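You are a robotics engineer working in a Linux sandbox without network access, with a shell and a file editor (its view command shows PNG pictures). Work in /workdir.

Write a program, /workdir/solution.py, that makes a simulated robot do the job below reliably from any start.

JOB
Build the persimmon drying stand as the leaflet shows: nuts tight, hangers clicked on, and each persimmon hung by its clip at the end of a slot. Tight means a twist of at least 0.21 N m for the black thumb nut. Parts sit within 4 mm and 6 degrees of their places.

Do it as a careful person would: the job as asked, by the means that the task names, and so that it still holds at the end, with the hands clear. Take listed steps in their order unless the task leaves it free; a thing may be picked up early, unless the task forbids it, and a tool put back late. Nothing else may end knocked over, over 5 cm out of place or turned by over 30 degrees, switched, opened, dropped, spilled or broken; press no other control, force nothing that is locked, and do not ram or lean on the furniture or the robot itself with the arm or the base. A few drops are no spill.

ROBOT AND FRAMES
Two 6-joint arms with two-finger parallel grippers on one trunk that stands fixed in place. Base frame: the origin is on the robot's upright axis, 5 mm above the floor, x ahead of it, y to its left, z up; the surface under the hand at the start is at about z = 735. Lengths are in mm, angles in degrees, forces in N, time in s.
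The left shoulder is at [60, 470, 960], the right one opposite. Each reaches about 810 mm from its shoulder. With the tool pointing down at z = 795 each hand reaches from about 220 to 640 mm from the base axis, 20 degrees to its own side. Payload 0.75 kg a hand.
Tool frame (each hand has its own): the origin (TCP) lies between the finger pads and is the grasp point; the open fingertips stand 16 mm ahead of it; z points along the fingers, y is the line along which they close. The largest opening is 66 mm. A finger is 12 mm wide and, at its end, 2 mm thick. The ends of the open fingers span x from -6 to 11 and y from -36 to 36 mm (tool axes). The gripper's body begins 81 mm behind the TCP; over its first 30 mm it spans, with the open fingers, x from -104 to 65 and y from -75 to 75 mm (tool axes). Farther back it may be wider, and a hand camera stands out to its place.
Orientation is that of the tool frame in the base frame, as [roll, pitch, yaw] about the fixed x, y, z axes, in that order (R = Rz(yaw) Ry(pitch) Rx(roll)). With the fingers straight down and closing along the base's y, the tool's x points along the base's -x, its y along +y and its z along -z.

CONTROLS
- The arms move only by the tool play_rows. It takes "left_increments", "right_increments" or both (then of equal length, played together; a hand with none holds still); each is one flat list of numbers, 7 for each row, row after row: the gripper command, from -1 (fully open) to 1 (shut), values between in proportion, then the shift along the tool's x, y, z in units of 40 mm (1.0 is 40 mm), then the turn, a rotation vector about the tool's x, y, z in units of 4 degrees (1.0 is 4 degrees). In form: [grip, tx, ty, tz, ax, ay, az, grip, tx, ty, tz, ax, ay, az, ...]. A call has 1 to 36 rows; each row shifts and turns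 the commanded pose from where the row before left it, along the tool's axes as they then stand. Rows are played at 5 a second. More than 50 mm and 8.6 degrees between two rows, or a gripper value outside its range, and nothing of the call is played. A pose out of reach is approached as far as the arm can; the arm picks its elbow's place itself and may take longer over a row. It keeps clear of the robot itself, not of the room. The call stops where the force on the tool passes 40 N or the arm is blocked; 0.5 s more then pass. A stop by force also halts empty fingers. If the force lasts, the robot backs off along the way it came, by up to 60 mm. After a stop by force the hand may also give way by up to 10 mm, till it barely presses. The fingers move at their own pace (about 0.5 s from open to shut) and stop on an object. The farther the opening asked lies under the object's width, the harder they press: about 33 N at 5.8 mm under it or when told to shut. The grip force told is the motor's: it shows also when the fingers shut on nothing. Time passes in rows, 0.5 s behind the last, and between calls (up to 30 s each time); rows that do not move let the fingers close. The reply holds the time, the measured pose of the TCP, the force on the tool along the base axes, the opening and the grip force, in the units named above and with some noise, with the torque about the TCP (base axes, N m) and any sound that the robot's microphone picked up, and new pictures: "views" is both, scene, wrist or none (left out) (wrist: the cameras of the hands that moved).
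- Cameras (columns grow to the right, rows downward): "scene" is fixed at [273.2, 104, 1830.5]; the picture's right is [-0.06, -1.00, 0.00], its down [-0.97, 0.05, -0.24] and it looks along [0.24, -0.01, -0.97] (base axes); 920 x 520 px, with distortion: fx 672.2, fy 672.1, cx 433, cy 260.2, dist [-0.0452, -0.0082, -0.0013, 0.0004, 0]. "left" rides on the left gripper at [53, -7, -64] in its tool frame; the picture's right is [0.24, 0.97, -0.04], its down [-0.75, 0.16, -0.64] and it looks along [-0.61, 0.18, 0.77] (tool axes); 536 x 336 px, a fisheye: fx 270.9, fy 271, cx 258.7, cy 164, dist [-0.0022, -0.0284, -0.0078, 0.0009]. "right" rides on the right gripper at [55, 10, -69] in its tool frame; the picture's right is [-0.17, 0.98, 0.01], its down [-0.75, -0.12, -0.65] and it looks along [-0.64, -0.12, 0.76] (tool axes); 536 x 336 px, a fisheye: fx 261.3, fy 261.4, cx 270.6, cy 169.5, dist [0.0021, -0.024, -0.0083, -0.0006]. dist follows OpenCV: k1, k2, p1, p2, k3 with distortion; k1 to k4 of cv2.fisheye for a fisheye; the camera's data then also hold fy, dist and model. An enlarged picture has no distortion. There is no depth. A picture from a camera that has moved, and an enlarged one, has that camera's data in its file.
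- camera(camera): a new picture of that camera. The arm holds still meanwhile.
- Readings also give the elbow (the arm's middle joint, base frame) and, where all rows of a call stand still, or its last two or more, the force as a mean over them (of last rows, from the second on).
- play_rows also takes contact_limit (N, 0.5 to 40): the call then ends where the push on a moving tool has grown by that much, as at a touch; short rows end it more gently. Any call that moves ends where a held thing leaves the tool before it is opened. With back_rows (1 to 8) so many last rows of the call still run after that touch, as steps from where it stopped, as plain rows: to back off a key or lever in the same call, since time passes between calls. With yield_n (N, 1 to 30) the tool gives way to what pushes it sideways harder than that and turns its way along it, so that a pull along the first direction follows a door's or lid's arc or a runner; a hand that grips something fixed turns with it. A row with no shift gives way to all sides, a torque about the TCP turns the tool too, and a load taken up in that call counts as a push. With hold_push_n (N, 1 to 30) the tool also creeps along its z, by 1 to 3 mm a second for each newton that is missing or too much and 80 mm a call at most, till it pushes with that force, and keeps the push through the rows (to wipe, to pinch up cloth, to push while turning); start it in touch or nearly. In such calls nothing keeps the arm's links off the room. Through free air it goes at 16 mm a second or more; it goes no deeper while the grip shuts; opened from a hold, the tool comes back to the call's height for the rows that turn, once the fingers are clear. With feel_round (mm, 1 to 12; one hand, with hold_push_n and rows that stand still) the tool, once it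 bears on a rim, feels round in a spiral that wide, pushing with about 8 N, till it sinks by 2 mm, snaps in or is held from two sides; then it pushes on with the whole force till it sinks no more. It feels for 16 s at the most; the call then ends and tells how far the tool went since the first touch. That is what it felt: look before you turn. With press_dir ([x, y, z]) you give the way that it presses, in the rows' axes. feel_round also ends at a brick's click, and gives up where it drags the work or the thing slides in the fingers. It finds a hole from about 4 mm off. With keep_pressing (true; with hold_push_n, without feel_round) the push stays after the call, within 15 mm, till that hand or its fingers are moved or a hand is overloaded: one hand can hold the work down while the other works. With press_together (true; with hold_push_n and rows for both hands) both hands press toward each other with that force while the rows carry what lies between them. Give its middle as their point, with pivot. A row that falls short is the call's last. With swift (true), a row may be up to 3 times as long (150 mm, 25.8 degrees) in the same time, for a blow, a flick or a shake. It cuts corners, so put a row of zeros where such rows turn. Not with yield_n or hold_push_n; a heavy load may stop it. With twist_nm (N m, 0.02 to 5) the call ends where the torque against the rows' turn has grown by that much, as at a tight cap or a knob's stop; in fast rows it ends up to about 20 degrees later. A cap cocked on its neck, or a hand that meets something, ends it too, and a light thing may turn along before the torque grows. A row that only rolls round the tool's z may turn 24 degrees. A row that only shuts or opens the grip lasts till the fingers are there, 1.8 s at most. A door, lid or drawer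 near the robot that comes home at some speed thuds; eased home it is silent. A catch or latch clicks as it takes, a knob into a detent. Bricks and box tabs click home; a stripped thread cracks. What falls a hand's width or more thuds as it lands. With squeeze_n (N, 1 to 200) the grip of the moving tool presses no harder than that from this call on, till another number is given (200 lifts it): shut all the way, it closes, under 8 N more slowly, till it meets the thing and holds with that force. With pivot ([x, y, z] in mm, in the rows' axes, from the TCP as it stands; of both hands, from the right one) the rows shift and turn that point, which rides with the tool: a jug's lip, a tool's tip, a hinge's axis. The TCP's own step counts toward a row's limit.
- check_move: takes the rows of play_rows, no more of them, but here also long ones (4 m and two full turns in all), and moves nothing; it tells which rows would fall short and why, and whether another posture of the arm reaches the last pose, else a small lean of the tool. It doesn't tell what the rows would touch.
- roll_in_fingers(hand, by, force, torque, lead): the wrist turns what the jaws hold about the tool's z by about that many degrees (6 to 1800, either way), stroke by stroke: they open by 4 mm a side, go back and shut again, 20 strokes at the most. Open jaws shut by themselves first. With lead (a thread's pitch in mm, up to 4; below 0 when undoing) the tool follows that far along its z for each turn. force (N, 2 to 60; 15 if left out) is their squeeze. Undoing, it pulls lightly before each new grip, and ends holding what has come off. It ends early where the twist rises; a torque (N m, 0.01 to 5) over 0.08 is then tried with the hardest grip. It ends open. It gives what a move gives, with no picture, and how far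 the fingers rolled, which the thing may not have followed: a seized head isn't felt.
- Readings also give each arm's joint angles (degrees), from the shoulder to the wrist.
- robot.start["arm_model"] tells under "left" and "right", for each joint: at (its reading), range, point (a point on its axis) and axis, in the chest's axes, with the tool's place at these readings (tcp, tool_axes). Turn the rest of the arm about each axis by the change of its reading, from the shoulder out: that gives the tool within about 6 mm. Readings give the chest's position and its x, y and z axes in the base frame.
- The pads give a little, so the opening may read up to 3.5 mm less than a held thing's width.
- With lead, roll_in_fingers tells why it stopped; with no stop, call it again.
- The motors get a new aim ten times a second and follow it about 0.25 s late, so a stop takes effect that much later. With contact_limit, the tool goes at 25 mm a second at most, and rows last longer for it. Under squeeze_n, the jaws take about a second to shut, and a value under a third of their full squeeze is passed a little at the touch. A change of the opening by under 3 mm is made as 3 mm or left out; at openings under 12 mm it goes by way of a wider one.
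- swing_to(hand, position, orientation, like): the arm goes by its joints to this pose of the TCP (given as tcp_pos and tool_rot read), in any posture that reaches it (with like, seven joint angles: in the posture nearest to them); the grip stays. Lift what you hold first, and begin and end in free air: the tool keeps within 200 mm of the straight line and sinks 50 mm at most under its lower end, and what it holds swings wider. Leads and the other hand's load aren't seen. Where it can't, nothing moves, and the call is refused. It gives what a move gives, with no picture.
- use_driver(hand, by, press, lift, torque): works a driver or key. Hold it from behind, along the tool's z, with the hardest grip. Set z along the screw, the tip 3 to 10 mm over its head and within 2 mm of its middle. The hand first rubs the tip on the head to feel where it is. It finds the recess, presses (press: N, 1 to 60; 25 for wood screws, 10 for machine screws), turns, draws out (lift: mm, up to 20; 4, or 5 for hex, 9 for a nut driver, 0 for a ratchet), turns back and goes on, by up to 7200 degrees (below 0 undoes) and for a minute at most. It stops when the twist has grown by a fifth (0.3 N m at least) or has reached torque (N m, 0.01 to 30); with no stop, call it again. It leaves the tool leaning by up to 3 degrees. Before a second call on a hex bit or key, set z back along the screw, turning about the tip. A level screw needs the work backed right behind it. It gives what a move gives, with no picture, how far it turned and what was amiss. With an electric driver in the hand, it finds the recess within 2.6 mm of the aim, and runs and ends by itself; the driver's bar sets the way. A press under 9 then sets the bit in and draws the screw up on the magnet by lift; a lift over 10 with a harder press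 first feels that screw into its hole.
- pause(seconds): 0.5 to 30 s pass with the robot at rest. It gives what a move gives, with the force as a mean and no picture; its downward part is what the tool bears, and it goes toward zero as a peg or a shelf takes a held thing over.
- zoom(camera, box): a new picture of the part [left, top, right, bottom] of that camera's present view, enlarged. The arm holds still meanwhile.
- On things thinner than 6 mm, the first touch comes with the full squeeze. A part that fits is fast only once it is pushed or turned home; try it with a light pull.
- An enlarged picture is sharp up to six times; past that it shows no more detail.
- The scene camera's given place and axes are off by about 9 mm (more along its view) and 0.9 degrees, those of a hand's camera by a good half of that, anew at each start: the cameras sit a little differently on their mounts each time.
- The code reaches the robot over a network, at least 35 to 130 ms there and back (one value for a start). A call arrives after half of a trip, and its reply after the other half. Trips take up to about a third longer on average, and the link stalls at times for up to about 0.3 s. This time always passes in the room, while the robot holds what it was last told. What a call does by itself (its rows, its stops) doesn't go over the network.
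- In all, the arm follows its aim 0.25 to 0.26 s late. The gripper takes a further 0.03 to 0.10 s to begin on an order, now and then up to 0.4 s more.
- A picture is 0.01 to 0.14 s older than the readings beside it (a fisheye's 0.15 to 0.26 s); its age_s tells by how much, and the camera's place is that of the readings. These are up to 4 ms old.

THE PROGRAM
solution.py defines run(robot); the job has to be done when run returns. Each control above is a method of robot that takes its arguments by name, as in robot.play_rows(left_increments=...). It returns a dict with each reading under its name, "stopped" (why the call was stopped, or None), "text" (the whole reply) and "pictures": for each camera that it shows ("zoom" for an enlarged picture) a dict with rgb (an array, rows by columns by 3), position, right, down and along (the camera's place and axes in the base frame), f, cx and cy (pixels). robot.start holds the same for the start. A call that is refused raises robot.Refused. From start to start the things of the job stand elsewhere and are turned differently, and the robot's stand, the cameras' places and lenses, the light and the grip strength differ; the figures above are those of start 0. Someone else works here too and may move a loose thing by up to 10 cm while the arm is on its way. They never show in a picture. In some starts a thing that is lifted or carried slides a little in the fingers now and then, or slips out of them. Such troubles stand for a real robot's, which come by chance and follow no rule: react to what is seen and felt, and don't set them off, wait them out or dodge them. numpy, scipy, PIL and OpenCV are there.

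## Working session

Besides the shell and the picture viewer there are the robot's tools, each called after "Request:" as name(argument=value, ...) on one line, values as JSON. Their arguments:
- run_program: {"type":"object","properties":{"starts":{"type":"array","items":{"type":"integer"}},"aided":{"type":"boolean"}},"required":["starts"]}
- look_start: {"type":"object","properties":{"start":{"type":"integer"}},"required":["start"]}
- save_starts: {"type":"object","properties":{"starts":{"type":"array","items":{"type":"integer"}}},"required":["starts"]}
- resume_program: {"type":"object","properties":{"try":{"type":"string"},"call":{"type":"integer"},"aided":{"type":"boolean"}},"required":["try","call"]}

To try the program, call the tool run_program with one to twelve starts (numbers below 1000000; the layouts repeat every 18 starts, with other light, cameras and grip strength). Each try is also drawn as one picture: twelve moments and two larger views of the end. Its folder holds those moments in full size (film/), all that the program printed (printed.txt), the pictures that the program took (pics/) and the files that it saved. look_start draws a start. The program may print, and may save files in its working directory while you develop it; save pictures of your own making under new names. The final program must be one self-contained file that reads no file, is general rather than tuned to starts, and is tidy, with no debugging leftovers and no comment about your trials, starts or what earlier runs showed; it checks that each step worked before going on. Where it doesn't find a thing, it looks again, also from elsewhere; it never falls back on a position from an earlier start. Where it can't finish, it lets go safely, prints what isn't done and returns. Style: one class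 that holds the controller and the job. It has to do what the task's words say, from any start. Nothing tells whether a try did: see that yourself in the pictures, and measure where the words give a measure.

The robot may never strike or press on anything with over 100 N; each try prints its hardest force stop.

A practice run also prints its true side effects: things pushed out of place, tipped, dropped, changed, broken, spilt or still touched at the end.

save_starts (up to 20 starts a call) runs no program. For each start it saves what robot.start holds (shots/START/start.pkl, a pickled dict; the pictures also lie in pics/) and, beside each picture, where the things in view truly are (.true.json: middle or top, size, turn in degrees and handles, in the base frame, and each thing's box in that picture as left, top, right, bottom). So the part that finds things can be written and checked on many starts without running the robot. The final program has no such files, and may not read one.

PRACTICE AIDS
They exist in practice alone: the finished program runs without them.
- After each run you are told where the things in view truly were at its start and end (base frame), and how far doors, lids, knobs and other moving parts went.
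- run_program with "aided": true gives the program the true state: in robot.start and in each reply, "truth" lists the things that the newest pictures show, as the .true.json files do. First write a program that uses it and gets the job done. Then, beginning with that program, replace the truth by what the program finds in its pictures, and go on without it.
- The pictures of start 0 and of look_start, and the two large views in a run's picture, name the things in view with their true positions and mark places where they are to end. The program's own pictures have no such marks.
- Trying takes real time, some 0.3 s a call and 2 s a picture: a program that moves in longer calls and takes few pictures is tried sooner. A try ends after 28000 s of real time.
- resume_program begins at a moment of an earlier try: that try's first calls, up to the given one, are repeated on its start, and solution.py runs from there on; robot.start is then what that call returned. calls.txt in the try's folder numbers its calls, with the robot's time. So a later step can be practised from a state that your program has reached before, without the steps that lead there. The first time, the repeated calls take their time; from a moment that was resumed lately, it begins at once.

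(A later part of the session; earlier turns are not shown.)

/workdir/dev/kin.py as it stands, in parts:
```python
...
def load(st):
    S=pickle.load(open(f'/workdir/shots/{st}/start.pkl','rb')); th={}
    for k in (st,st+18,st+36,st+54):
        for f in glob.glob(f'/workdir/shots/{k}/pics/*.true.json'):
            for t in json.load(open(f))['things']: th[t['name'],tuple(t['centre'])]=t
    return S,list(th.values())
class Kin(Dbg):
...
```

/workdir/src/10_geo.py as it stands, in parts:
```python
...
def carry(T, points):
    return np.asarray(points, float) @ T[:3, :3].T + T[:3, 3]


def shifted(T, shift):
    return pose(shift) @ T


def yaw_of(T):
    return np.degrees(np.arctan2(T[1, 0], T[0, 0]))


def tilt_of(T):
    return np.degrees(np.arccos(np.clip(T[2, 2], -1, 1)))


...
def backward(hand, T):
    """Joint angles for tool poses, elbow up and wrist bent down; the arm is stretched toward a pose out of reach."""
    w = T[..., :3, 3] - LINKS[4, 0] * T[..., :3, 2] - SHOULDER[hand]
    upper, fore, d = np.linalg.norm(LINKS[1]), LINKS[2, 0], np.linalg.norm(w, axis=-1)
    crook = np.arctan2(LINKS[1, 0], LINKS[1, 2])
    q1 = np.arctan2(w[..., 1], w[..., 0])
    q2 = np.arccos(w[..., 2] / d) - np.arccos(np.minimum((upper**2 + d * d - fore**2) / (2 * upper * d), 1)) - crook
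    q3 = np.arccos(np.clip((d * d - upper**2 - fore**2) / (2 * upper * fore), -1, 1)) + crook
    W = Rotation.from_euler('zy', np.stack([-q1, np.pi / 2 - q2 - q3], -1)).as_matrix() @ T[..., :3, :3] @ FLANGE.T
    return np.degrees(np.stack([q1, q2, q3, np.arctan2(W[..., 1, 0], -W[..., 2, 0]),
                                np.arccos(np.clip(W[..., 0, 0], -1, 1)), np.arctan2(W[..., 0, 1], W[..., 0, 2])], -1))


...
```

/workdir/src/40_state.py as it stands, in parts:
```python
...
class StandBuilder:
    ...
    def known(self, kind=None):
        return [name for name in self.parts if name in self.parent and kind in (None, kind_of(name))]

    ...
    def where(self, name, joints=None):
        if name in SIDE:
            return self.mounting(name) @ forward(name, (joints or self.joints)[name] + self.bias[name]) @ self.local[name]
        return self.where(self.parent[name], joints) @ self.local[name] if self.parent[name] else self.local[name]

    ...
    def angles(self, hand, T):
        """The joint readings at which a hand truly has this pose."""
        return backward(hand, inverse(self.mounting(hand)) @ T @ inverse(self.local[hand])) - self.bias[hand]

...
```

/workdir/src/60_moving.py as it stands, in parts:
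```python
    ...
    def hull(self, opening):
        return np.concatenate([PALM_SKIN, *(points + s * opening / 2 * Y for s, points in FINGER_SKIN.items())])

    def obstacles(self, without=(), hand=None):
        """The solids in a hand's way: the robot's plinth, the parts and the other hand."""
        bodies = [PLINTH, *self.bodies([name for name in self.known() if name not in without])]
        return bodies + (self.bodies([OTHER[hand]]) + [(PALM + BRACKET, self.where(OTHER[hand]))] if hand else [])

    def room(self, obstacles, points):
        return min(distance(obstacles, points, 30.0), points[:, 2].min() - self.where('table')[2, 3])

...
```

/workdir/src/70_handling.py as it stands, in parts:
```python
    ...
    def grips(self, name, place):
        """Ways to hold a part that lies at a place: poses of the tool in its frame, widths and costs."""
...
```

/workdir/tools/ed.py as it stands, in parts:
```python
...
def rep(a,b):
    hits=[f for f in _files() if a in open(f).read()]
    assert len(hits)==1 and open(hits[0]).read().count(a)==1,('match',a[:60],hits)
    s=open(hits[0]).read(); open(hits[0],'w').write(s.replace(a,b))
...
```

```bash
cd /workdir; cat src/60_moving.py src/70_handling.py
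```

```text
    # ---- moving

    def opening(self, hand):
        return self.reply[hand + '_opening']

    def note(self, reply):
        self.reply = reply
        self.joints = {hand: backward(hand, read_pose(reply, hand)) for hand in SIDE}

    def play(self, aims, **options):
        """Commands a list of joint angles for each given hand, one for each row."""
        for first in range(0, len(next(iter(aims.values()))), 36):
            rows = {}
            for hand in aims:
                poses = [forward(hand, q) for q in (self.aim[hand], *aims[hand][first:first + 36])]
                steps = [inverse(A) @ B for A, B in zip(poses, poses[1:])]
                rows[hand + '_increments'] = [float(v) for D in steps
                                              for v in (self.jaws[hand], *D[:3, 3] / 40, *turn_of(D) / 4)]
            self.note(self.robot.play_rows(**rows, **options))
            for hand in aims:
                self.aim[hand] = self.joints[hand] if self.reply['stopped'] else aims[hand][first:first + 36][-1]
            if self.reply['stopped']:
                raise RuntimeError(f"the arm was stopped: {self.reply['stopped']}")

    def lead(self, hand, path):
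        """Commands that take the joints along a path in spite of their friction."""
        q, lag, aims = self.joints[hand], self.aim[hand] - self.joints[hand], []
        low, high = self.slack[hand]
        for following in path:
            moving = np.minimum(np.abs(following - q) / STIR, 1)**2
            wanted = np.clip(lag + moving * (np.where(following > q, high, low) - lag), low, high)
            lag, q = lag + np.clip(wanted - lag, -1.5, 1.5), following
            aims.append(q + lag)
        return aims

    def swing(self, hand, stations, pace=34.0):
        """Goes by the joints through stations, starting and ending softly, and comes to rest."""
        stations = np.array([self.joints[hand], *stations])
        fine = np.concatenate([np.linspace(a, b, 8, endpoint=False) for a, b in zip(stations, stations[1:])] + [stations[-1:]])
        poses = [forward(hand, q) for q in fine]
        rows = np.cumsum([0] + [max(np.divide(gap(A, B), (pace, pace / 5.5))) + 1e-6 for A, B in zip(poses, poses[1:])])
        count = int(rows[-1]) + 4
        speed = np.minimum(np.minimum(np.arange(count) + 0.5, count - 0.5 - np.arange(count)) / 3, 1)
        progress = np.cumsum(speed) / speed.sum() * rows[-1]
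        aims = self.lead(hand, np.column_stack([np.interp(progress, rows, angles) for angles in fine.T]))
        self.play({hand: aims + aims[-1:] * 2})

    def parking(self, hand):
        return backward(hand, pose((150, 260 * SIDE[hand], TABLE_HEIGHT + 290), tool_axes(-65 * SIDE[hand])))

    def glide(self, hand, T, pace=14.0):
        """Goes straight to a pose."""
        stations = [self.angles(hand, blend(self.where(hand), T, t)) for t in (0.25, 0.5, 0.75, 1)]
        self.swing(hand, np.clip(stations, LIMITS[0] - 4, LIMITS[1] + 3), pace)

    def miss(self, hand, T, keys):
        """How far points that ride with the hand are from where a pose of the hand would put them."""
        return carry(T, keys) - carry(self.where(hand), keys)

    def nudge(self, hand, T, keys):
        """One small step toward a pose, caring most for some points of the tool. Learns the joints' friction."""
        q, now = self.joints[hand], self.where(hand)
        care = np.array([1, 1, 0.6]) / np.sqrt(len(keys))
        slopes = [jacobian(hand, q, point) for point in carry(forward(hand, q), keys)]
        rows = [care[:, None] * J[:3] for J in slopes] + [0.35 * slopes[0][3:], np.diag([0.3, 0.8, 0.3, 0.1, 0.1, 0.1])]
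        errors = [*(care * self.miss(hand, T, keys)), 0.35 * turn_of(T @ inverse(now)), np.zeros(6)]
        step = np.linalg.lstsq(np.vstack(rows), np.concatenate(errors), rcond=None)[0]
        (low, high), lag = self.slack[hand], self.aim[hand] - q
        moving = np.minimum(np.abs(step) / STIR, 1)**2
        self.play({hand: [q + step + lag + moving * (np.where(step > 0, high, low) - lag)]})
        lag, went = self.aim[hand] - self.joints[hand], (self.joints[hand] - q) / STIR
        low[:] = np.where(went < -1, 0.4 * low + 0.6 * lag, np.minimum(low, lag))
        high[:] = np.where(went > 1, 0.4 * high + 0.6 * lag, np.maximum(high, lag))
        self.slack[hand] = np.clip(self.slack[hand], SLACK - 1.2, SLACK + 1.2)

    def settle(self, hand, T, keys=(PAD,), tolerance=0.8):
        for _ in range(8):
            if np.linalg.norm(self.miss(hand, T, keys), axis=1).max() < tolerance:
                return
            self.nudge(hand, T, keys)

    def creep(self, hand, T, keys, tolerance=0.5):
        """Sinks to a pose in small steps, starting over from a little higher till it arrives in line."""
        for attempt in range(30):
            miss = self.miss(hand, T, keys)
            height = -miss[:, 2].mean()
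            if height < 0.8 and np.linalg.norm(miss[:, :2], axis=1).max() < tolerance * (1 + attempt / 20):
                return
            self.nudge(hand, shifted(T, (5 if height < -0.8 else height - np.clip(height / 2, 0.5, 4)) * UP), keys)

    def push(self, hand, T, most, wiggle=0.0, least=0.0):
        """Sinks to a pose, pressing harder while it is held up, with a force between least and most at the end.

        Gives how far above the pose it stops.
        """
        lag, force = np.clip(self.aim[hand] - self.joints[hand], *self.slack[hand]), 0.0
        for _ in range(50):
            height = self.where(hand)[2, 3] - T[2, 3]
            q = self.angles(hand, shifted(T, max(height - 2, -3) * UP))
            give = jacobian(hand, q, forward(hand, q)[:3, 3])[:3].T / (1000 * RAD * STIFFNESS[:, None])
            shakes = [turn(a * UP) @ X * wiggle for a in range(0, 360, 60) if wiggle and force]
            self.play({hand: [q + lag + give @ (shake - force * UP) for shake in (*shakes, 0)]})
            left = self.where(hand)[2, 3] - T[2, 3]
            stalled = height - left < 0.5
            if left < -3 or stalled and force >= (least if left < 1 else most):
                break
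            force = min(force + 3, most) if stalled else max(force - 2 * max(height - left - 2, 0), 0)
        self.play({hand: [self.joints[hand] + lag]})
        return left

    def set_jaws(self, hand, opening, **options):
        self.jaws[hand] = float(np.clip(1 - opening / 33, -1, 1))
        self.play({hand: [self.aim[hand]] * 3}, **options)

    def load(self, hand):
        return next((name for name in self.known() if self.parent[name] == hand), None)

    def hull(self, opening):
        return np.concatenate([PALM_SKIN, *(points + s * opening / 2 * Y for s, points in FINGER_SKIN.items())])

    def obstacles(self, without=(), hand=None):
        """The solids in a hand's way: the robot's plinth, the parts and the other hand."""
        bodies = [PLINTH, *self.bodies([name for name in self.known() if name not in without])]
        return bodies + (self.bodies([OTHER[hand]]) + [(PALM + BRACKET, self.where(OTHER[hand]))] if hand else [])

    def room(self, obstacles, points):
        return min(distance(obstacles, points, 30.0), points[:, 2].min() - self.where('table')[2, 3])

    def raised(self, hand, q, height):
        """The posture with the hand at least that high over the table, drawn in if the arm is too short."""
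        T = forward(hand, q)
        T[2, 3] = max(T[2, 3], TABLE_HEIGHT + height)
        wrist = T[:3, 3] - LINKS[4, 0] * T[:3, 2] - SHOULDER[hand]
        T[:2, 3] -= max(np.linalg.norm(wrist[:2]) - np.sqrt(598**2 - wrist[2]**2), 0) * unit(wrist[:2])
        return np.clip(backward(hand, T), *LIMITS)

    def travel(self, hand, goal):
        """Goes to a posture on the lowest of some arched ways that keeps clear of everything."""
        load, start = self.load(hand), self.joints[hand]
        points, obstacles = self.hull(self.opening(hand)), self.obstacles([load], hand)
        if load:
            points = np.concatenate([points, carry(self.sized(self.local[load]), SKINS[kind_of(load)])])

        def room_at(q):
            return self.room(obstacles, carry(self.where(hand, {hand: q}), points))

        ends = [(forward(hand, q), room_at(q)) for q in (start, goal)]
        best, chosen = -np.inf, None
        for first, second in sorted(product((0, 140, 210, 280, 340), repeat=2), key=sum):
            stations = [start, self.raised(hand, start, first), self.raised(hand, goal, second), goal]
            spare = np.inf
            for q in (q for a, b in zip(stations, stations[1:]) for q in np.linspace(a, b, int(np.abs(b - a).max() / 2.5))):
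                wanted = min(25, *(room - 1 + 0.15 * gap(forward(hand, q), T)[0] for T, room in ends))
                spare = min(spare, room_at(q) - wanted)
                if spare < best:
                    break
            if spare > best:
                best, chosen = spare, stations
            if best > 0:
                break
        self.swing(hand, chosen[1:], 22.0 if load else 34.0)

    def park(self, hand):
        if gap(forward(hand, self.joints[hand]), forward(hand, self.parking(hand)))[0] > 25:
            self.travel(hand, self.parking(hand))

    # ---- handling parts

    def look(self, names, cameras, focus=None, margin=8.0):
        """Takes pictures of the first part, or of some points, and fits all the parts. Gives those that fit."""
        focus = self.point(names[0], SKINS[kind_of(names[0])]) if focus is None else focus
        pictures = [picture for camera in cameras for picture in self.snap(camera, focus, margin)]
        return [name for name in names if self.fit([name], pictures)]

    def grips(self, name, place):
        """Ways to hold a part that lies at a place: poses of the tool in its frame, widths and costs."""
        kind, out = kind_of(name), []
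        for (point, axis, width, cost), sign in product(GRIPS[kind], (-1, 1)):
            across, down = sign * axis, -place[2, :3]
            if abs(across @ down) > 0.35:
                continue
            for lean in range(-70, 71, 5):
                along = turn(lean * across) @ unit(down - (down @ across) * across)
                R = np.column_stack([np.cross(across, along), across, along])
                pad = PAD * UP if kind == 'nut' else PAD
                out.append((pose(self.scale * np.array(point) - R @ pad, R), self.scale * width, cost + (lean / 55)**2))
        return out

    def plan(self, name, place, goal, entry, straight=False, hands=SIDE):
        """The best hand, grip, width and final tool pose that take a part from a place to a goal, or None.

        The part comes in by way of the goal shifted by entry. A straight grip lies along the part's upright axis.
        """
        kind, options = kind_of(name), []
        grips = [grip for grip in self.grips(name, place) if not straight or grip[0][2, 2] < -0.999]
        if not grips:
            return None
        tools, _, costs = (np.array(column) for column in zip(*grips))
        goals = np.array([flat_pose(*goal[:3, 3], yaw) @ pose(rotation=goal[:3, :3]) for yaw in range(0, 360, PERIOD[kind])])
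        starts, ends = place @ tools, goals[:, None] @ tools

        def stations(T, shift):
            return T, T @ BACK_OFF, shifted(T, shift)

        for hand in hands:
            total = costs + sum(0.3 * strain(self.angles(hand, T)) for T in stations(starts, LIFT))
            total = total + sum(0.7 * strain(self.angles(hand, T)) for T in stations(ends, entry))
            options += [(total[i, j], hand, i, j) for i, j in np.argwhere(np.isfinite(total))]
        obstacles, best, chosen = self.obstacles([name]), np.inf, None

        def crowding(T, j):
            room = self.room(obstacles, carry(T, self.hull(grips[j][1] + GAPE)))
            return np.inf if room < 0.5 else 3 / (room + 1)

        at_start = {}
        for total, hand, i, j in sorted(options):
            if total > best - 0.8:
                break
            if j not in at_start:
                at_start[j] = crowding(starts[j], j)
            total += at_start[j]
            total += crowding(ends[i, j], j) if total < best else 0
            if total < best:
                best, chosen = total, (hand, *grips[j][:2], ends[i, j])
        return chosen

    def pick(self, name, hand, grip, width):
        """Takes a part by a grip and lifts it."""
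        self.park(OTHER[hand])
        self.set_jaws(hand, width + GAPE)
        self.travel(hand, self.angles(hand, self.where(name) @ grip @ BACK_OFF))
        self.doubt(name, 1.5 * ON_TABLE)
        if not self.look([name], [hand]):
            self.forget(name)
            raise RuntimeError(f'the {name} is not where it was')
        T = self.where(name) @ grip
        self.glide(hand, T @ pose(-5 * UP))
        self.settle(hand, T)
        self.set_jaws(hand, 0)
        if not -5 < self.opening(hand) - width < 3:
            self.let_go(hand, width)
            self.forget(name)
            raise RuntimeError(f'the fingers did not close on the {name}')
        held = inverse(self.where(hand)) @ self.where(name)
        held[1, 3] -= (held @ grip)[1, 3]
        self.put(name, hand, held, 1.0)
        self.glide(hand, shifted(self.where(hand), LIFT), 8.0)
        self.check_load(hand)

    def check_load(self, hand, *others, focus=None):
        """Sees how the part sits in the hand, and where other parts in the same view are."""
        name = self.load(hand)
        self.doubt(name, IN_HAND)
        if self.opening(hand) < 6 or name not in self.look([name, *others], [hand], focus):
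            raise RuntimeError(f'the {name} has slipped')

    def let_go(self, hand, width):
        self.set_jaws(hand, width + GAPE)
        self.glide(hand, self.where(hand) @ BACK_OFF)

    def release(self, hand, parent, spread):
        """Leaves the held part where it is, as a piece of its parent."""
        name = self.load(hand)
        self.put(name, parent, inverse(self.where(parent)) @ self.where(name), spread)
        self.let_go(hand, self.opening(hand))

    def tool_for(self, hand, goal):
        """The pose of the hand that puts its part at a goal, in the nearest of the turns that look alike."""
        name = self.load(hand)
        off = yaw_of(self.where(name) @ inverse(goal))
        yaw = off - wrap(off, PERIOD[kind_of(name)])
        return flat_pose(*goal[:3, 3], yaw) @ pose(rotation=goal[:3, :3]) @ inverse(self.local[name])

    def carry_over(self, name, plan, entry):
        hand, grip, width, end = plan
        self.pick(name, hand, grip, width)
        self.travel(hand, self.angles(hand, shifted(end, entry)))
        return hand

    def set_down(self, name, places, parent='table', suits=lambda place: True):
        """Moves a part to the first of some places that is free, within reach and suits."""
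        obstacles = self.obstacles([name, parent])
        for place in places:
            if distance(obstacles, carry(self.sized(place), SKINS[kind_of(name)])) < 16:
                continue
            plan = self.plan(name, self.where(name), place, LIFT)
            if plan and suits(place):
                hand = self.carry_over(name, plan, LIFT)
                self.check_load(hand)
                T = self.tool_for(hand, place)
                self.glide(hand, shifted(T, 5 * UP))
                self.push(hand, T, 0)
                self.release(hand, parent, 1.5)
                self.look([name], [hand])
                return
        raise RuntimeError(f'there is no place to set down the {name}')

    def spots(self, name, near):
        """Upright places for a part all over the table, the nearest to a point first."""
        grid = sorted(product(range(270, 640, 25), range(-500, 501, 25)), key=lambda xy: np.linalg.norm(xy - near[:2]))
        return (self.where('table') @ flat_pose(x, y, 0, yaw_of(self.where(name))) for x, y in grid)

    def fetch(self, kind, goal, entry, straight=False):
        """Brings a loose part of a kind to the goal shifted by entry, setting it down on the way if need be."""
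        loose = sorted((name for name in self.known(kind) if name not in self.fitted.values()),
                       key=lambda name: self.where(name)[0, 3])
        if not loose:
            raise RuntimeError(f'no {kind} is to be seen')
        for name in loose:
            plan = self.plan(name, self.where(name), goal, entry, straight)
            if plan:
                return self.carry_over(name, plan, entry)
        name = loose[0]
        self.set_down(name, self.spots(name, HOME), suits=lambda place: self.plan(name, place, goal, entry, straight))
        plan = self.plan(name, self.where(name), goal, entry, straight)
        if not plan:
            raise RuntimeError(f'the {name} cannot be brought to its place')
        return self.carry_over(name, plan, entry)
```

```bash
cd /workdir; cat src/80_job.py src/90_run.py dev/kin.py dev/dbg.py solution.py; cat tools/ed.py
```

```text
    # ---- the steps of the job

    def seat(self, name, x=0.0, y=0.0, z=0.0, yaw=0.0):
        """The pose at a point of a part's nominal shape."""
        return self.where(name) @ flat_pose(*self.scale * np.array([x, y, z]), yaw)

    def face(self, name, yaw):
        """Of the two ways round that look alike, takes a part to lie the one nearer to this yaw."""
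        if abs(wrap(yaw_of(self.where(name)) - yaw)) > 90:
            self.put(name, self.parent[name], self.local[name] @ flat_pose(0, 0, 0, 180), 0.5 * ON_TABLE + 0.1)

    def towing_way(self):
        """Poses of the sole on its way to where both arms reach it, clear of the block that holds the posts."""
        start, block, ways = self.where('sole'), self.bodies(self.known('block')), []
        for y, bend in product((0, 15, 30), (1, 2, 4)):
            end = self.where('table') @ flat_pose(HOME[0], y, 0, 90)
            way = [shifted(blend(start, end, t), (t**bend - t) * (end[1, 3] - start[1, 3]) * Y) for t in np.linspace(0, 1, 30)]
            ways.append((min(distance(block, carry(self.sized(T), SKINS['sole']), 20) for T in way[2:]), -len(ways), way))
        return max(ways)[2]

    def towing_poses(self, hand, way):
        """Poses of a hand whose shut fingers stay in the socket on its side while the sole goes a way."""
        options, obstacles = [], self.obstacles(['sole', 'beam'])
        for roll in (0, -30, 30, -60, 60, -90, 90):
            poses = []
            for T in way:
                mouth = carry(self.sized(T), (SIDE[hand] * SPAN, 0, SOLE_TOP))
                out = mouth - SHOULDER[hand]
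                lean = np.interp(np.linalg.norm(out[:2]), (520, 670, 760), (0, 31, 60))
                axes = tool_axes(np.degrees(np.arctan2(out[1], out[0])), lean) @ turn(roll * UP)
                poses.append(pose(mouth, axes) @ pose((-2.5, 0, 12 * np.cos(RAD * lean) - TIP)))
            room = min(self.room(obstacles, carry(T @ back, PALM_SKIN)) for T in poses[::3] for back in (np.eye(4), BACK_OFF))
            options.append((min(room, 20), -len(options), poses))
        return max(options)[2]

    def clear_way(self, way):
        """Lays the beam on the sole, and sets aside whatever else lies in the sole's way."""
        swept = [(SHAPES['sole'][:1], self.sized(shifted(T, -5 * UP))) for T in way]

        def room(name, place):
            return distance(swept, carry(self.sized(place), SKINS[kind_of(name)]))

        for name in self.known()[::-1]:
            if self.parent[name] != 'table' or kind_of(name) in ('sole', 'block', 'post') or room(name, self.where(name)) > 18:
                continue
            if name == 'beam':
                self.set_down(name, [self.seat('sole', 0, y, SOLE_TOP) for y in (56, -56)], 'sole')
            else:
                self.set_down(name, self.spots(name, self.where(name)[:3, 3]), suits=lambda place: room(name, place) > 28)

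    def draw_sole_near(self):
        """The nuts have to be turned from straight above, which the arms can only do near the robot."""
        if np.less(gap(self.where('sole'), self.towing_way()[-1]), (16, 6)).all():
            return
        self.clear_way(self.towing_way())
        for hand in SIDE:
            self.set_jaws(hand, 0)
            self.travel(hand, self.angles(hand, self.towing_poses(hand, self.towing_way())[0] @ BACK_OFF))
        self.doubt('sole', 1.5 * ON_TABLE)
        for hand in SIDE:
            if not self.look(['sole'], [hand], self.point('sole', (SIDE[hand] * SPAN, 0, SOLE_TOP)), 60):
                raise RuntimeError('the sole is not where it was')
        way = self.towing_way()
        poses = {hand: self.towing_poses(hand, way) for hand in SIDE}
        for hand in SIDE:
            self.glide(hand, poses[hand][0] @ pose(-16 * UP))
            self.settle(hand, poses[hand][0] @ pose(-14 * UP), tolerance=1.5)
            self.glide(hand, poses[hand][0], 6.0)
        ahead = 10 * unit(way[-1][:3, 3] - way[-5][:3, 3])
        self.play({hand: self.lead(hand, [self.angles(hand, T) for T in (*poses[hand], shifted(poses[hand][-1], ahead))])
                   for hand in SIDE})
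        self.play({hand: [self.joints[hand]] * 2 for hand in SIDE})
        left, right = (carry(self.where(hand), PAD) for hand in SIDE)
        yaw = np.degrees(np.arctan2(*(left - right)[1::-1]))
        self.put('sole', 'table', flat_pose(*(left + right)[:2] / 2, 0, yaw), [6, 6, 0.2, 0.1, 0.1, 2])
        for hand in SIDE:
            self.glide(hand, shifted(self.where(hand), 70 * UP))
        self.doubt('beam', 2 * ON_TABLE)
        if 'sole' not in self.look(['sole', 'beam'], ['scene', *SIDE]):
            raise RuntimeError('the sole did not follow the fingers')

    def line_up(self, hand, goal, height, keys, *others):
        """Brings the held part to a height over a goal by sight, caring most for some points of its nominal shape."""
        name = self.load(hand)
        self.doubt('sole', ON_TABLE)
        self.check_load(hand, *others)
        self.glide(hand, shifted(self.tool_for(hand, goal()), (height + 8) * UP))
        focus = np.concatenate([self.point(name, keys), self.point(name, keys) - 10 * UP])
        self.doubt(name, 0.3 * IN_HAND)
        self.look([name, *others], [hand], focus, 25)
        T = self.tool_for(hand, goal())
        self.creep(hand, shifted(T, height * UP), carry(self.sized(self.local[name]), keys))
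        return T

    def set_post(self, side):
        def goal():
            return self.seat('sole', side * SPAN, 0, SOLE_TOP)

        depth = self.scale * TENON
        hand = self.fetch('post', goal(), (depth + 20) * UP)
        name = self.load(hand)
        T = self.line_up(hand, goal, depth + 1.5, [(0, 0, -TENON)], 'sole')
        left = self.push(hand, T, 21, wiggle=2.5, least=9)
        self.release(hand, 'sole', 1.5)
        self.doubt('sole', ON_TABLE)
        self.look([name, 'sole'], [hand, 'scene'])
        self.fitted['post', side] = name


def run(robot):
    StandBuilder(robot).build()
"""Kinematic dry run of the plans on all layouts, from truth."""
from dbg import *
import json,re
def load(st):
    S=pickle.load(open(f'/workdir/shots/{st}/start.pkl','rb')); th={}
    for k in (st,st+18,st+36,st+54):
        for f in glob.glob(f'/workdir/shots/{k}/pics/*.true.json'):
            for t in json.load(open(f))['things']: th[t['name'],tuple(t['centre'])]=t
    return S,list(th.values())
class Kin(Dbg):
    def __init__(s,st):
        S,tr=load(st); super().__init__(types.SimpleNamespace(start=S),None)
        so=[t for t in tr if 'sole' in t['name']][0]; s.scale=so['size'][0]/330; s.put('table',None,flat_pose(0,0,so['foot_top_z'][0])); s.notes=[]
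        for k,c,yaw,_ in truth_things(tr):
            n=[n for n in s.parts if kind_of(n)==k and n not in s.parent][0]; s.put(n,'table',flat_pose(*c[:2],26*s.scale*(k=='post'),yaw))
        if 'block' not in s.parent:
            a,b=(s.where(n)[:3,3] for n in s.known('post')); s.put('block','table',flat_pose(*(a+b)[:2]/2,0,np.degrees(np.arctan2(*(b-a)[1::-1]))))
        s.face('sole',90)
    def carry_over(s,name,plan,entry):
        hand,grip,width,end=plan; q0=s.angles(hand,s.where(name)@grip); q1=s.angles(hand,end)
        s.notes.append(f"{name[:2]}{hand[0].upper()}{180-tilt_of(end):.0f}({q0[2]:.0f},{q0[4]:.0f}>{q1[2]:.0f},{q1[4]:.0f})")
        s.put(name,'table',inverse(s.where('table'))@end@inverse(grip)); s.last=name
        if np.allclose(entry,LIFT): raise StopIteration
        return hand
    def set_down(s,name,places,parent='table',**k):
        try: super().set_down(name,places,parent,**k)
        except StopIteration: s.notes[-1]='*'+s.notes[-1]; s.put(name,parent,inverse(s.where(parent))@s.where(name))
    def get(s,kind,goal,entry,**k):
        try: s.fetch(kind,goal,entry,**k)
        except RuntimeError as e:
            s.last=[n for n in s.known(kind) if n not in s.fitted.values()][0]; s.notes.append(f'FAIL {s.last} {s.where(s.last)[:2,3]}'); s.put(s.last,'table',inverse(s.where('table'))@goal)
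        s.fitted[s.last]=s.last
if __name__=='__main__':
  for st in map(int,sys.argv[1:]):
    t=time.time(); B=Kin(st); way=B.towing_way()
    try: B.clear_way(way)
    except RuntimeError as e: B.notes.append('FAIL '+str(e))
    for h in SIDE:
        P=B.towing_poses(h,way); B.notes.append(f"tow{180-tilt_of(P[0]):.0f}/{strain(B.angles(h,np.array(P))).max():.1f}/{min(B.room(B.obstacles(['sole','beam']),carry(T,PALM_SKIN)) for T in P):.0f}")
    B.put('sole','table',inverse(B.where('table'))@way[-1]); B.notes.append(f'y{way[-1][1,3]:.0f}')
    for s in (-1,1): B.get('post',B.seat('sole',s*SPAN,0,SOLE_TOP),41*UP)
    B.get('beam',B.seat('sole',0,0,SOLE_TOP+POST_TOP),50*UP); B.face('beam',90)
    for s in (-1,1): B.get('nut',B.seat('beam',s*SPAN,0,BEAM_TOP),30*UP,straight=True)
    for k in (1,0,-1): B.get('hanger',B.seat('beam',k*PITCH,0,NOTCH_FLOOR-PLATE_LOW,90),35*UP)
    for s in (-1,1):
        for k in (-1,0,1): B.get('persimmon',B.seat('beam',k*PITCH,s*49,NOTCH_FLOOR+4-HEAD_LOW+4),-s*45*X)
    print(st,round(time.time()-t),*[n if st==0 or n[0] in '*Fty' or n[:2]=='po' else n.split('(')[0] for n in B.notes])
"""Development wrapper: logging, truth comparison, overlays."""
import os
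os.environ['OMP_NUM_THREADS']='1'; os.environ['OPENBLAS_NUM_THREADS']='1'
import glob, pickle, time, types, sys
from PIL import Image
core = types.ModuleType('core'); SRC=''.join(open(f).read() for f in sorted(glob.glob('/workdir/src/*.py')))
import linecache; linecache.cache['core.py']=(len(SRC),None,SRC.splitlines(True),'core.py')
exec(compile(SRC,'core.py','exec'),core.__dict__); sys.modules['core']=core
from core import *
np.set_printoptions(precision=2, suppress=True, linewidth=220)
def truth_things(tr):
    out=[]
    for t in tr or []:
        k=t['name'].split()[-1]
        if k in COUNT: out.append((k,np.array(t['centre']),t['yaw']+(90 if k in('hanger','block') else 0),t['tilt']))
    return out
class Dbg(StandBuilder):
    draw=False; keep=False
    def __init__(self, robot, out='log.txt'):
        self.f=open(out,'w') if out else sys.stdout; self.pics=[]; self.t0=time.time(); self.count=0; self.truth=robot.start.get('truth'); self.quiet=0
        super().__init__(robot)
    def log(self,*a): print(f"[{time.time()-self.t0:4.0f} {self.reply['clock']:5.0f}]",*[round(float(x),2) if isinstance(x,(float,np.floating)) else x for x in a],file=self.f,flush=True)
    def overlay(self,p,names=None,fn=None,hands=False):
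        im=p['rgb'].copy(); view=inverse(self.where(p['camera'],p['joints']))
        for n in names or self.known():
            m=outline(p,SHAPES[kind_of(n)],view@self.sized(self.where(n,p['joints'])),self.scenery(p),most=500,spacing=5)
            for u,v in np.round(m['pixels']).astype(int): im[v,u]=(255,0,255)
        if hands:
            for solids,T in self.scenery(p)[len(self.known()):]:
                for s in solids:
                    for e in s['edges']:
                        P=carry(T,np.linspace(*s['corners'][e],20)); P=P[P[:,2]>5]
                        if len(P)>1: cv2.polylines(im,[np.round(project(p,P)).astype(np.int32)],False,(255,255,0))
        if p['camera']!='scene camera': im=im[::-1,::-1]
        if fn: Image.fromarray(im).save(fn)
        return im
    def compare(self,names=None):
        th=truth_things(self.truth); out=[]
        for n in names or self.parts:
            if n not in self.parent: out.append((n,None)); continue
            k=kind_of(n); S=SKINS[k]; c=self.point(n,(S.min(0)+S.max(0))/2); T=self.where(n)
            c2=[t for t in th if t[0]==k]
            if not c2: continue
            t=min(c2,key=lambda t:np.linalg.norm(t[1]-c))
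            out.append((n,np.r_[c-t[1],wrap(yaw_of(T)-t[2],PERIOD[k]) if k!='persimmon' else 0,tilt_of(T)-t[3]]))
        return out
    def snap(self,*a,**k):
        r=super().snap(*a,**k)
        for p in r:
            p['id']=self.count; self.count+=1
            if self.keep: self.pics.append(p)
        return r
    def fit(self,names,pictures,*a,**k):
        q=super().fit(names,pictures,*a,**k)
        if not self.quiet: print(f"{names[0] if len(names)==1 else len(names)}@{','.join(str(p['id'])+p['camera'][0] for p in pictures) if len(pictures)<5 else 'all'}:{q:.2f}",end=' ',file=self.f)
        return q
    def search(self,names,pictures,*a,**k):
        t=time.time(); r=super().search(names,pictures,*a,**k)
        if not self.quiet: self.log('search',names[0],r,time.time()-t)
        return r
    def save(self,fn='data.pkl'):
        pickle.dump(dict(start=self.robot.start,pics=[{k:v for k,v in p.items() if k!='blurred'} for p in self.pics],memory=self.remember()),open(fn,'wb'))
import sys; sys.path.insert(0,'/workdir/dev')
from dbg import *
import traceback
def run(robot):
    B=Dbg(robot); B.keep=True
    try:
        B.survey()
        B.log('scale',B.scale,'table',B.where('table')[2,3],B.bias)
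        E=np.array([e for n,e in B.compare() if e is not None]); B.log('RESULT missing',[n for n in B.parts if n not in B.parent],'mean',E.mean(0),'dev',np.abs(E-E.mean(0)).max(0))
    except Exception: B.log(traceback.format_exc())
    B.save()
"""Tiny editing helpers for src/*.py"""
import glob,re
def _files(): return sorted(glob.glob('/workdir/src/*.py'))
def rep(a,b):
    hits=[f for f in _files() if a in open(f).read()]
    assert len(hits)==1 and open(hits[0]).read().count(a)==1,('match',a[:60],hits)
    s=open(hits[0]).read(); open(hits[0],'w').write(s.replace(a,b))
def fn(text,name=None):
    """replace the function/method with that name by text ('' deletes)"""
    text=text.strip('\n'); name=name or re.search(r'def (\w+)',text).group(1); n=0
    for f in _files():
        L=open(f).read().split('\n')
        for i,l in enumerate(L):
            m=re.match(r'( {0,4})def %s\('%name,l)
            if m:
                ind=len(m.group(1)); j=i+1
                while j<len(L) and (not L[j].strip() or len(L[j])-len(L[j].lstrip())>ind): j+=1
                if text:
                    while not L[j-1].strip(): j-=1
                L[i:j]=text.split('\n') if text else ([] if j<len(L) else ['']); open(f,'w').write('\n'.join(L)); n+=1; break
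    assert n==1,(name,n)
```

```bash
cd /workdir; python3 - <<'E'
import sys; sys.path.insert(0,'tools')
from ed import *
rep("""    W = Rotation.from_euler('zy', np.stack([-q1, np.pi / 2 - q2 - q3], -1)).as_matrix() @ T[..., :3, :3] @ FLANGE.T
""","""    undone = Rotation.from_euler('zy', np.column_stack([np.ravel(-q1), np.ravel(np.pi / 2 - q2 - q3)])).as_matrix()
    W = undone.reshape(*w.shape, 3) @ T[..., :3, :3] @ FLANGE.T
""")
E
cd dev; (timeout 500 python3 kin.py 0 1 2 3 4 5 6 7 8 >/tmp/o1 2>&1 & timeout 500 python3 kin.py 9 10 11 12 13 14 15 16 17 >/tmp/o2 2>&1; wait); cat /tmp/o1 /tmp/o2
```

```text
0 29 *nuR5(83,53>88,56) *haR15(103,58>107,56) *peL15(97,67>117,60) *beL15(84,40>61,56) tow4/0.2/29 tow22/0.4/8 y0 poR10(58,65>91,66) poR35(68,36>51,45) beR15(87,41>71,62) nuR0(94,48>91,69) FAIL nut 2 [ 499. -218.] haR30(95,74>66,52) haR15(91,36>69,65) haR20(54,54>93,53) peL35(108,76>61,50) peL25(110,71>69,59) peL15(104,60>82,57) peL20(91,64>63,60) peL10(80,55>74,65) peL10(73,56>90,65)
1 46 *nuR15(94,62>106,56) *nuR15(79,62>114,52) *beL30(97,27>47,60) tow19/0.4/17 tow27/0.6/-4 y0 poR10(64,63>89,67) poR35(69,43>53,44) beL15 nuR0 FAIL nut 2 [ 320. -225.] haR25 haR15 haR25 peL30 peL20 peL15 peL20 peL15 peL15
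2 6 *nuR20(68,46>74,45) *beL25(88,31>51,64) tow19/0.4/30 tow31/0.8/30 y0 poR20(50,57>81,76) poR40(51,36>60,37) beL15 nuR0 *nuR30(70,54>54,38) nuL0 haR25 haR15 haR25 peL35 peL20 peL15 peL20 peL10 peL15
3 6 *peL5(79,58>80,58) *peL10(91,66>98,64) *beR25(94,21>51,52) tow43/1.3/24 tow10/0.2/30 y0 poR5(86,65>91,62) poR35(94,48>57,42) beR15 nuR0 *nuR30(92,64>56,36) nuL0 haR25 haR15 haR10 peL30 peL20 peL10 peL20 peL35 peL30
4 13 *peL10(64,60>71,56) *peL5(82,59>87,58) *peL15(93,66>113,61) *beR30(87,49>52,61) tow23/0.4/21 tow19/0.3/24 y0 poR20(46,58>80,77) poR40(49,34>62,37) beL15 nuR0 *nuR30(87,47>55,38) nuL0 haR20 haR15 FAIL hanger 3 [ 759. -414.] peL30 peL25 peL15 peL20 peL10 peL5
5 34 *nuR15(100,60>106,57) *nuR15(86,62>114,53) *peL20(55,54>63,51) *peL5(92,63>95,62) *beR30(78,35>54,48) tow23/0.4/21 tow12/0.2/14 y0 poR5(80,62>92,63) poR35(72,62>50,46) beR15 nuR0 FAIL nut 2 [ 320. -225.] haR30 haR15 haR15 peL35 peL20 peL15 peL20 peL20 peL15
6 30 *nuR15(78,61>101,59) *haR15(96,62>105,57) *beL15(63,55>62,57) tow6/0.2/30 tow25/0.5/24 y0 poR5(79,59>91,61) poR35(60,70>58,41) beL15 nuR0 *nuR35(87,67>52,43) nuL0 haR25 haR10 haR20 peL30 peL20 peL10 peL20 peL20 peL20
7 43 *nuR15(91,63>95,61) *peL25(59,45>66,46) *peL5(82,56>85,59) *peL15(94,66>107,64) *beR30(77,32>52,51) tow22/0.4/30 tow15/0.3/1 y30 poR0(77,65>90,59) poR45(82,55>52,36) beL10 nuR0 FAIL nut 2 [ 377. -296.] haR30 haR15 haR20 peL25 peL20 peL10 peL15 peL10 peL15
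8 22 *nuR10(82,53>95,53) *peL10(95,66>106,61) *beL35(82,36>57,45) tow15/0.3/24 tow42/1.2/-2 y0 poR5(67,68>91,63) poR35(82,34>53,44) beL15 nuR0 *nuR30(105,52>44,51) nuL0 haR25 haR15 haR30 peL30 peL20 peL15 peL20 peL10 peL15
9 33 *peL15(104,67>110,64) *peL20(90,66>117,65) *beL30(84,38>52,53) tow16/0.3/21 tow29/0.6/-11 y30 poR10(63,65>83,69) poR45(68,50>50,37) beL10 nuR0 FAIL nut 2 [ 451. -270.] haR30 haR20 haR35 peL30 peL20 peL10 peL15 peL10 peL10
10 17 *nuR15(89,59>101,58) *peL10(90,62>108,59) *beL30(86,27>53,47) tow13/0.3/30 tow23/0.4/29 y0 poR20(49,58>81,76) poR40(48,37>58,38) beL15 nuR0 *nuR25(90,61>48,45) nuL0 haR25 haR15 haR25 peL30 peL20 peL10 peL20 peL10 peL5
11 28 *nuR20(93,67>106,61) *peL30(54,43>66,45) *peL10(65,60>83,59) *peL10(84,57>102,64) *beR25(91,28>58,52) tow32/0.7/21 tow10/0.2/7 y0 poR5(87,59>93,63) poR35(86,51>50,46) beR15 nuR0 FAIL nut 2 [ 370. -271.] haR30 haR15 haR10 peL35 peL20 peL15 peL20 peL20 peL30
12 3 *haR15(97,62>101,60) *beL35(67,45>45,56) tow21/0.4/30 tow33/0.8/-10 y30 poR10(61,66>94,51) poR40(69,50>51,40) beL10 nuR0 *nuR25(70,64>49,45) nuL0 haR30 haR15 haR10 peL25 peL20 peL10 peL15 peL10 peL15
13 6 *peL10(105,62>94,67) *beL25(79,38>55,51) tow9/0.2/27 tow31/0.6/-1 y30 poR5(63,68>92,56) poR45(58,65>53,36) beL10 nuR0 *nuR25(95,61>49,46) nuL0 haR35 haR20 haR20 peL25 peL15 peL10 peL15 peL10 peL25
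Traceback (most recent call last):
  File "/workdir/dev/kin.py", line 35, in <module>
    t=time.time(); B=Kin(st); way=B.towing_way()
                     ~~~^^^^
  File "/workdir/dev/kin.py", line 15, in __init__
    n=[n for n in s.parts if kind_of(n)==k and n not in s.parent][0]; s.put(n,'table',flat_pose(*c[:2],26*s.scale*(k=='post'),yaw))
      ~~~~~~~~~~~~~~~~~~~~~~~~~~~~~~~~~~~~~~~~~~~~~~~~~~~~~~~~~~~^^^
IndexError: list index out of range
```

View /workdir/start0/pics/000_scene.png

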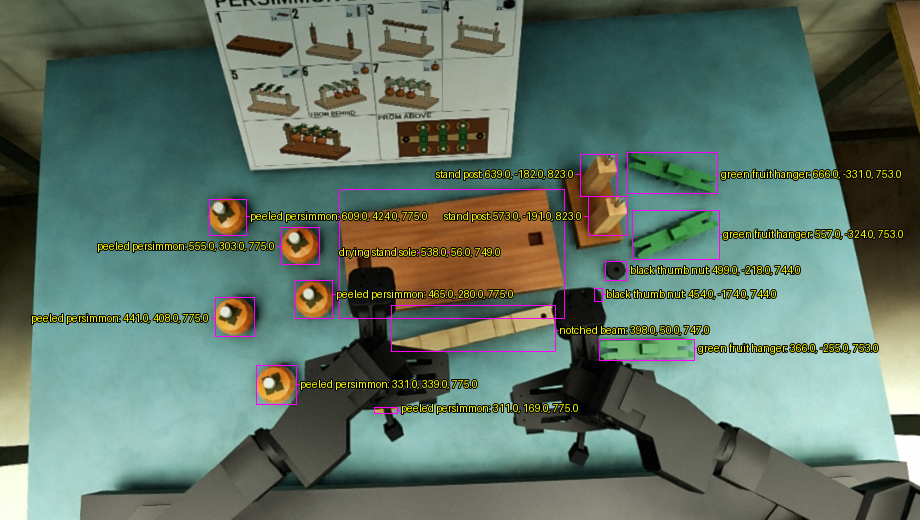

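```bash
cd /workdir/dev; cat > t18.py <<'E'
from kin import *
B=Kin(4)
for n in B.known('hanger')+B.known('post')+['block']: print(n,B.where(n)[:3,3],yaw_of(B.where(n)))
n='hanger 3'; ob=B.obstacles([n]+B.known('hanger')+B.known('post'))
for g,w,c in B.grips(n,B.where(n)):
    T=B.where(n)@g; q=B.angles('right',T)
    if q[2]>12: print(round(w),round(180-tilt_of(T)),q,B.angles('right',T@BACK_OFF)[[2,3,4]],B.angles('right',shifted(T,LIFT))[[2,3,4]],round(B.room(ob,carry(T,B.hull(w+GAPE)))))
S,tr=load(14); print([(t['name'][-6:],t['centre']) for t in tr])
print(S['arm_model']['right'])
E
python3 t18.py
```

```text
hanger 1 [ 571. -445.  740.] 111.0
hanger 2 [ 649. -402.  740.] 101.0
hanger 3 [ 759. -414.  740.] 143.0
post 1 [ 673.   -271.    764.74] 100.0
post 2 [ 733.   -262.    764.74] 98.0
block [ 703. -266.  740.] 8.0
25 55 [-8.05 81.4  20.18 56.06 59.77 97.16] [43.18 60.83 57.93] [26.46 55.86 60.01] -9
25 60 [-8.87 80.6  24.89 63.98 58.19 89.72] [45.3  68.24 58.17] [30.8  63.64 58.47] -21
25 65 [-9.58 81.39 26.57 71.23 58.17 83.64] [46.25 75.15 59.38] [33.09 71.05 58.27] -33
25 70 [-10.17  83.22  26.23  77.8   59.08  78.76] [46.09 81.44 61.32] [33.93 77.98 59.02] -44
25 70 [  -9.99   82.51   26.55   77.61   59.   -100.77] [46.24 81.25 61.23] [33.81 77.65 58.98] -11
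25 65 [ -9.36  81.01  26.26  70.85  58.2  -95.52] [46.11 74.86 59.34] [32.52 70.59 58.35] -3
25 60 [ -8.61  80.63  23.81  63.4   58.44 -89.04] [44.87 67.86 58.22] [29.67 63.05 58.73] 5
25 55 [ -7.76  82.49  16.99  55.04  60.72 -80.67] [42.4  60.36 58.11] [24.32 55.08 60.66] 14
15 70 [ 17.94  74.06  44.44 -86.79  50.39 110.96] [ 59.85 -89.88  53.66] [ 48.51 -85.43  50.51] -11
15 65 [ 17.35  72.65  43.8  -79.    48.61 104.13] [ 59.31 -82.68  50.95] [ 47.26 -77.31  49.01] -3
15 60 [ 16.64  71.84  42.07 -70.36  47.77  96.21] [ 57.81 -74.48  49.11] [ 45.   -68.48  48.56] 5
15 55 [ 15.84  71.74  39.09 -61.12  48.2   87.5 ] [ 55.3  -65.44  48.43] [ 41.55 -59.26  49.42] 12
15 50 [ 14.95  72.57  34.44 -51.7   50.24  78.4 ] [ 51.65 -55.99  49.2 ] [ 36.52 -50.06  51.89] 20
15 45 [ 14.    75.    26.82 -42.44  54.52  69.08] [ 46.59 -46.64  51.64] [ 28.7  -41.21  56.52] 20
15 40 [  13.32   80.16   14.72  -34.18   61.7  -119.43] [ 41.63 -38.59  55.1 ] [ 18.34 -33.67  63.17] 3
15 45 [  14.31   73.94   29.81  -43.49   53.32 -109.01] [ 48.08 -47.39  51.07] [ 31.71 -42.18  55.28] -2
15 50 [ 15.25  72.18  36.18 -52.64  49.64 -99.99] [ 52.73 -56.74  48.88] [ 38.37 -50.97  51.23] -2
15 55 [ 16.11  71.69  40.21 -61.97  47.92 -91.07] [ 56.07 -66.14  48.3 ] [ 42.82 -60.12  49.07] -9
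15 60 [ 16.88  72.03  42.76 -71.08  47.69 -82.57] [ 58.3  -75.06  49.12] [ 45.85 -69.25  48.42] -21
15 65 [ 17.55  73.04  44.12 -79.56  48.66 -74.89] [ 59.54 -83.14  51.05] [ 47.77 -77.95  49.02] -33
15 70 [ 18.11  74.63  44.42 -87.18  50.51 -68.3 ] [ 59.84 -90.2   53.81] [ 48.72 -85.92  50.6 ] -44
[('d sole', [529.0, 162.0, 757.0]), ('d beam', [401.0, 111.0, 755.0]), ('d post', [546.0, -66.0, 830.0]), ('d post', [611.0, -53.0, 830.0]), ('simmon', [336.0, 349.0, 783.0]), ('simmon', [421.0, 370.0, 783.0]), ('simmon', [559.0, 394.0, 783.0]), ('simmon', [250.0, 386.0, 783.0]), ('simmon', [391.0, 460.0, 783.0]), ('simmon', [637.0, 482.0, 783.0]), ('mb nut', [455.0, -112.0, 752.0]), ('mb nut', [352.0, -115.0, 752.0]), ('hanger', [452.0, -284.0, 760.0]), ('hanger', [572.0, -229.0, 760.0]), ('hanger', [643.0, -248.0, 760.0]), (' block', [579.0, -60.0, 757.0]), ('simmon', [421.0, 371.0, 783.0]), ('mb nut', [455.0, -111.0, 752.0]), ('hanger', [572.0, -228.0, 760.0]), ('hanger', [643.0, -247.0, 760.0]), (' block', [579.0, -59.0, 757.0])]
{'at': [56.67, 40.17, 0.0, 42.42, 0.02, 98.38, 56.52], 'range': [[-175.0, 175.0], [-104.0, 70.0], [0.0, 0.0], [2.0, 178.0], [-175.0, 175.0], [-105.0, 126.0], [-175.0, 175.0]], 'point': [[60.0, -470.0, -48.0], [60.0, -470.0, 0.0], [60.0, -470.0, 0.0], [191.3, -270.3, 190.8], [300.3, -104.6, 216.6], [354.8, -21.8, 229.5], [353.8, -23.2, 124.8]], 'axis': [[0.0, 0.0, 1.0], [-0.8355, 0.5495, 0.0], [0.0, 0.0, 0.0], [-0.8355, 0.5495, 0.0], [0.5449, 0.8285, 0.129], [-0.8355, 0.5495, 0.0003], [-0.0095, -0.0139, -0.9999]], 'slides': [False, False, False, False, False, False, False], 'tcp': [353.0, -24.5, 29.8], 'tool_axes': [[-1.0, -0.0017, 0.0087], [-0.0019, 0.9999, -0.0139], [-0.0087, -0.0139, -0.9999]]}
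```

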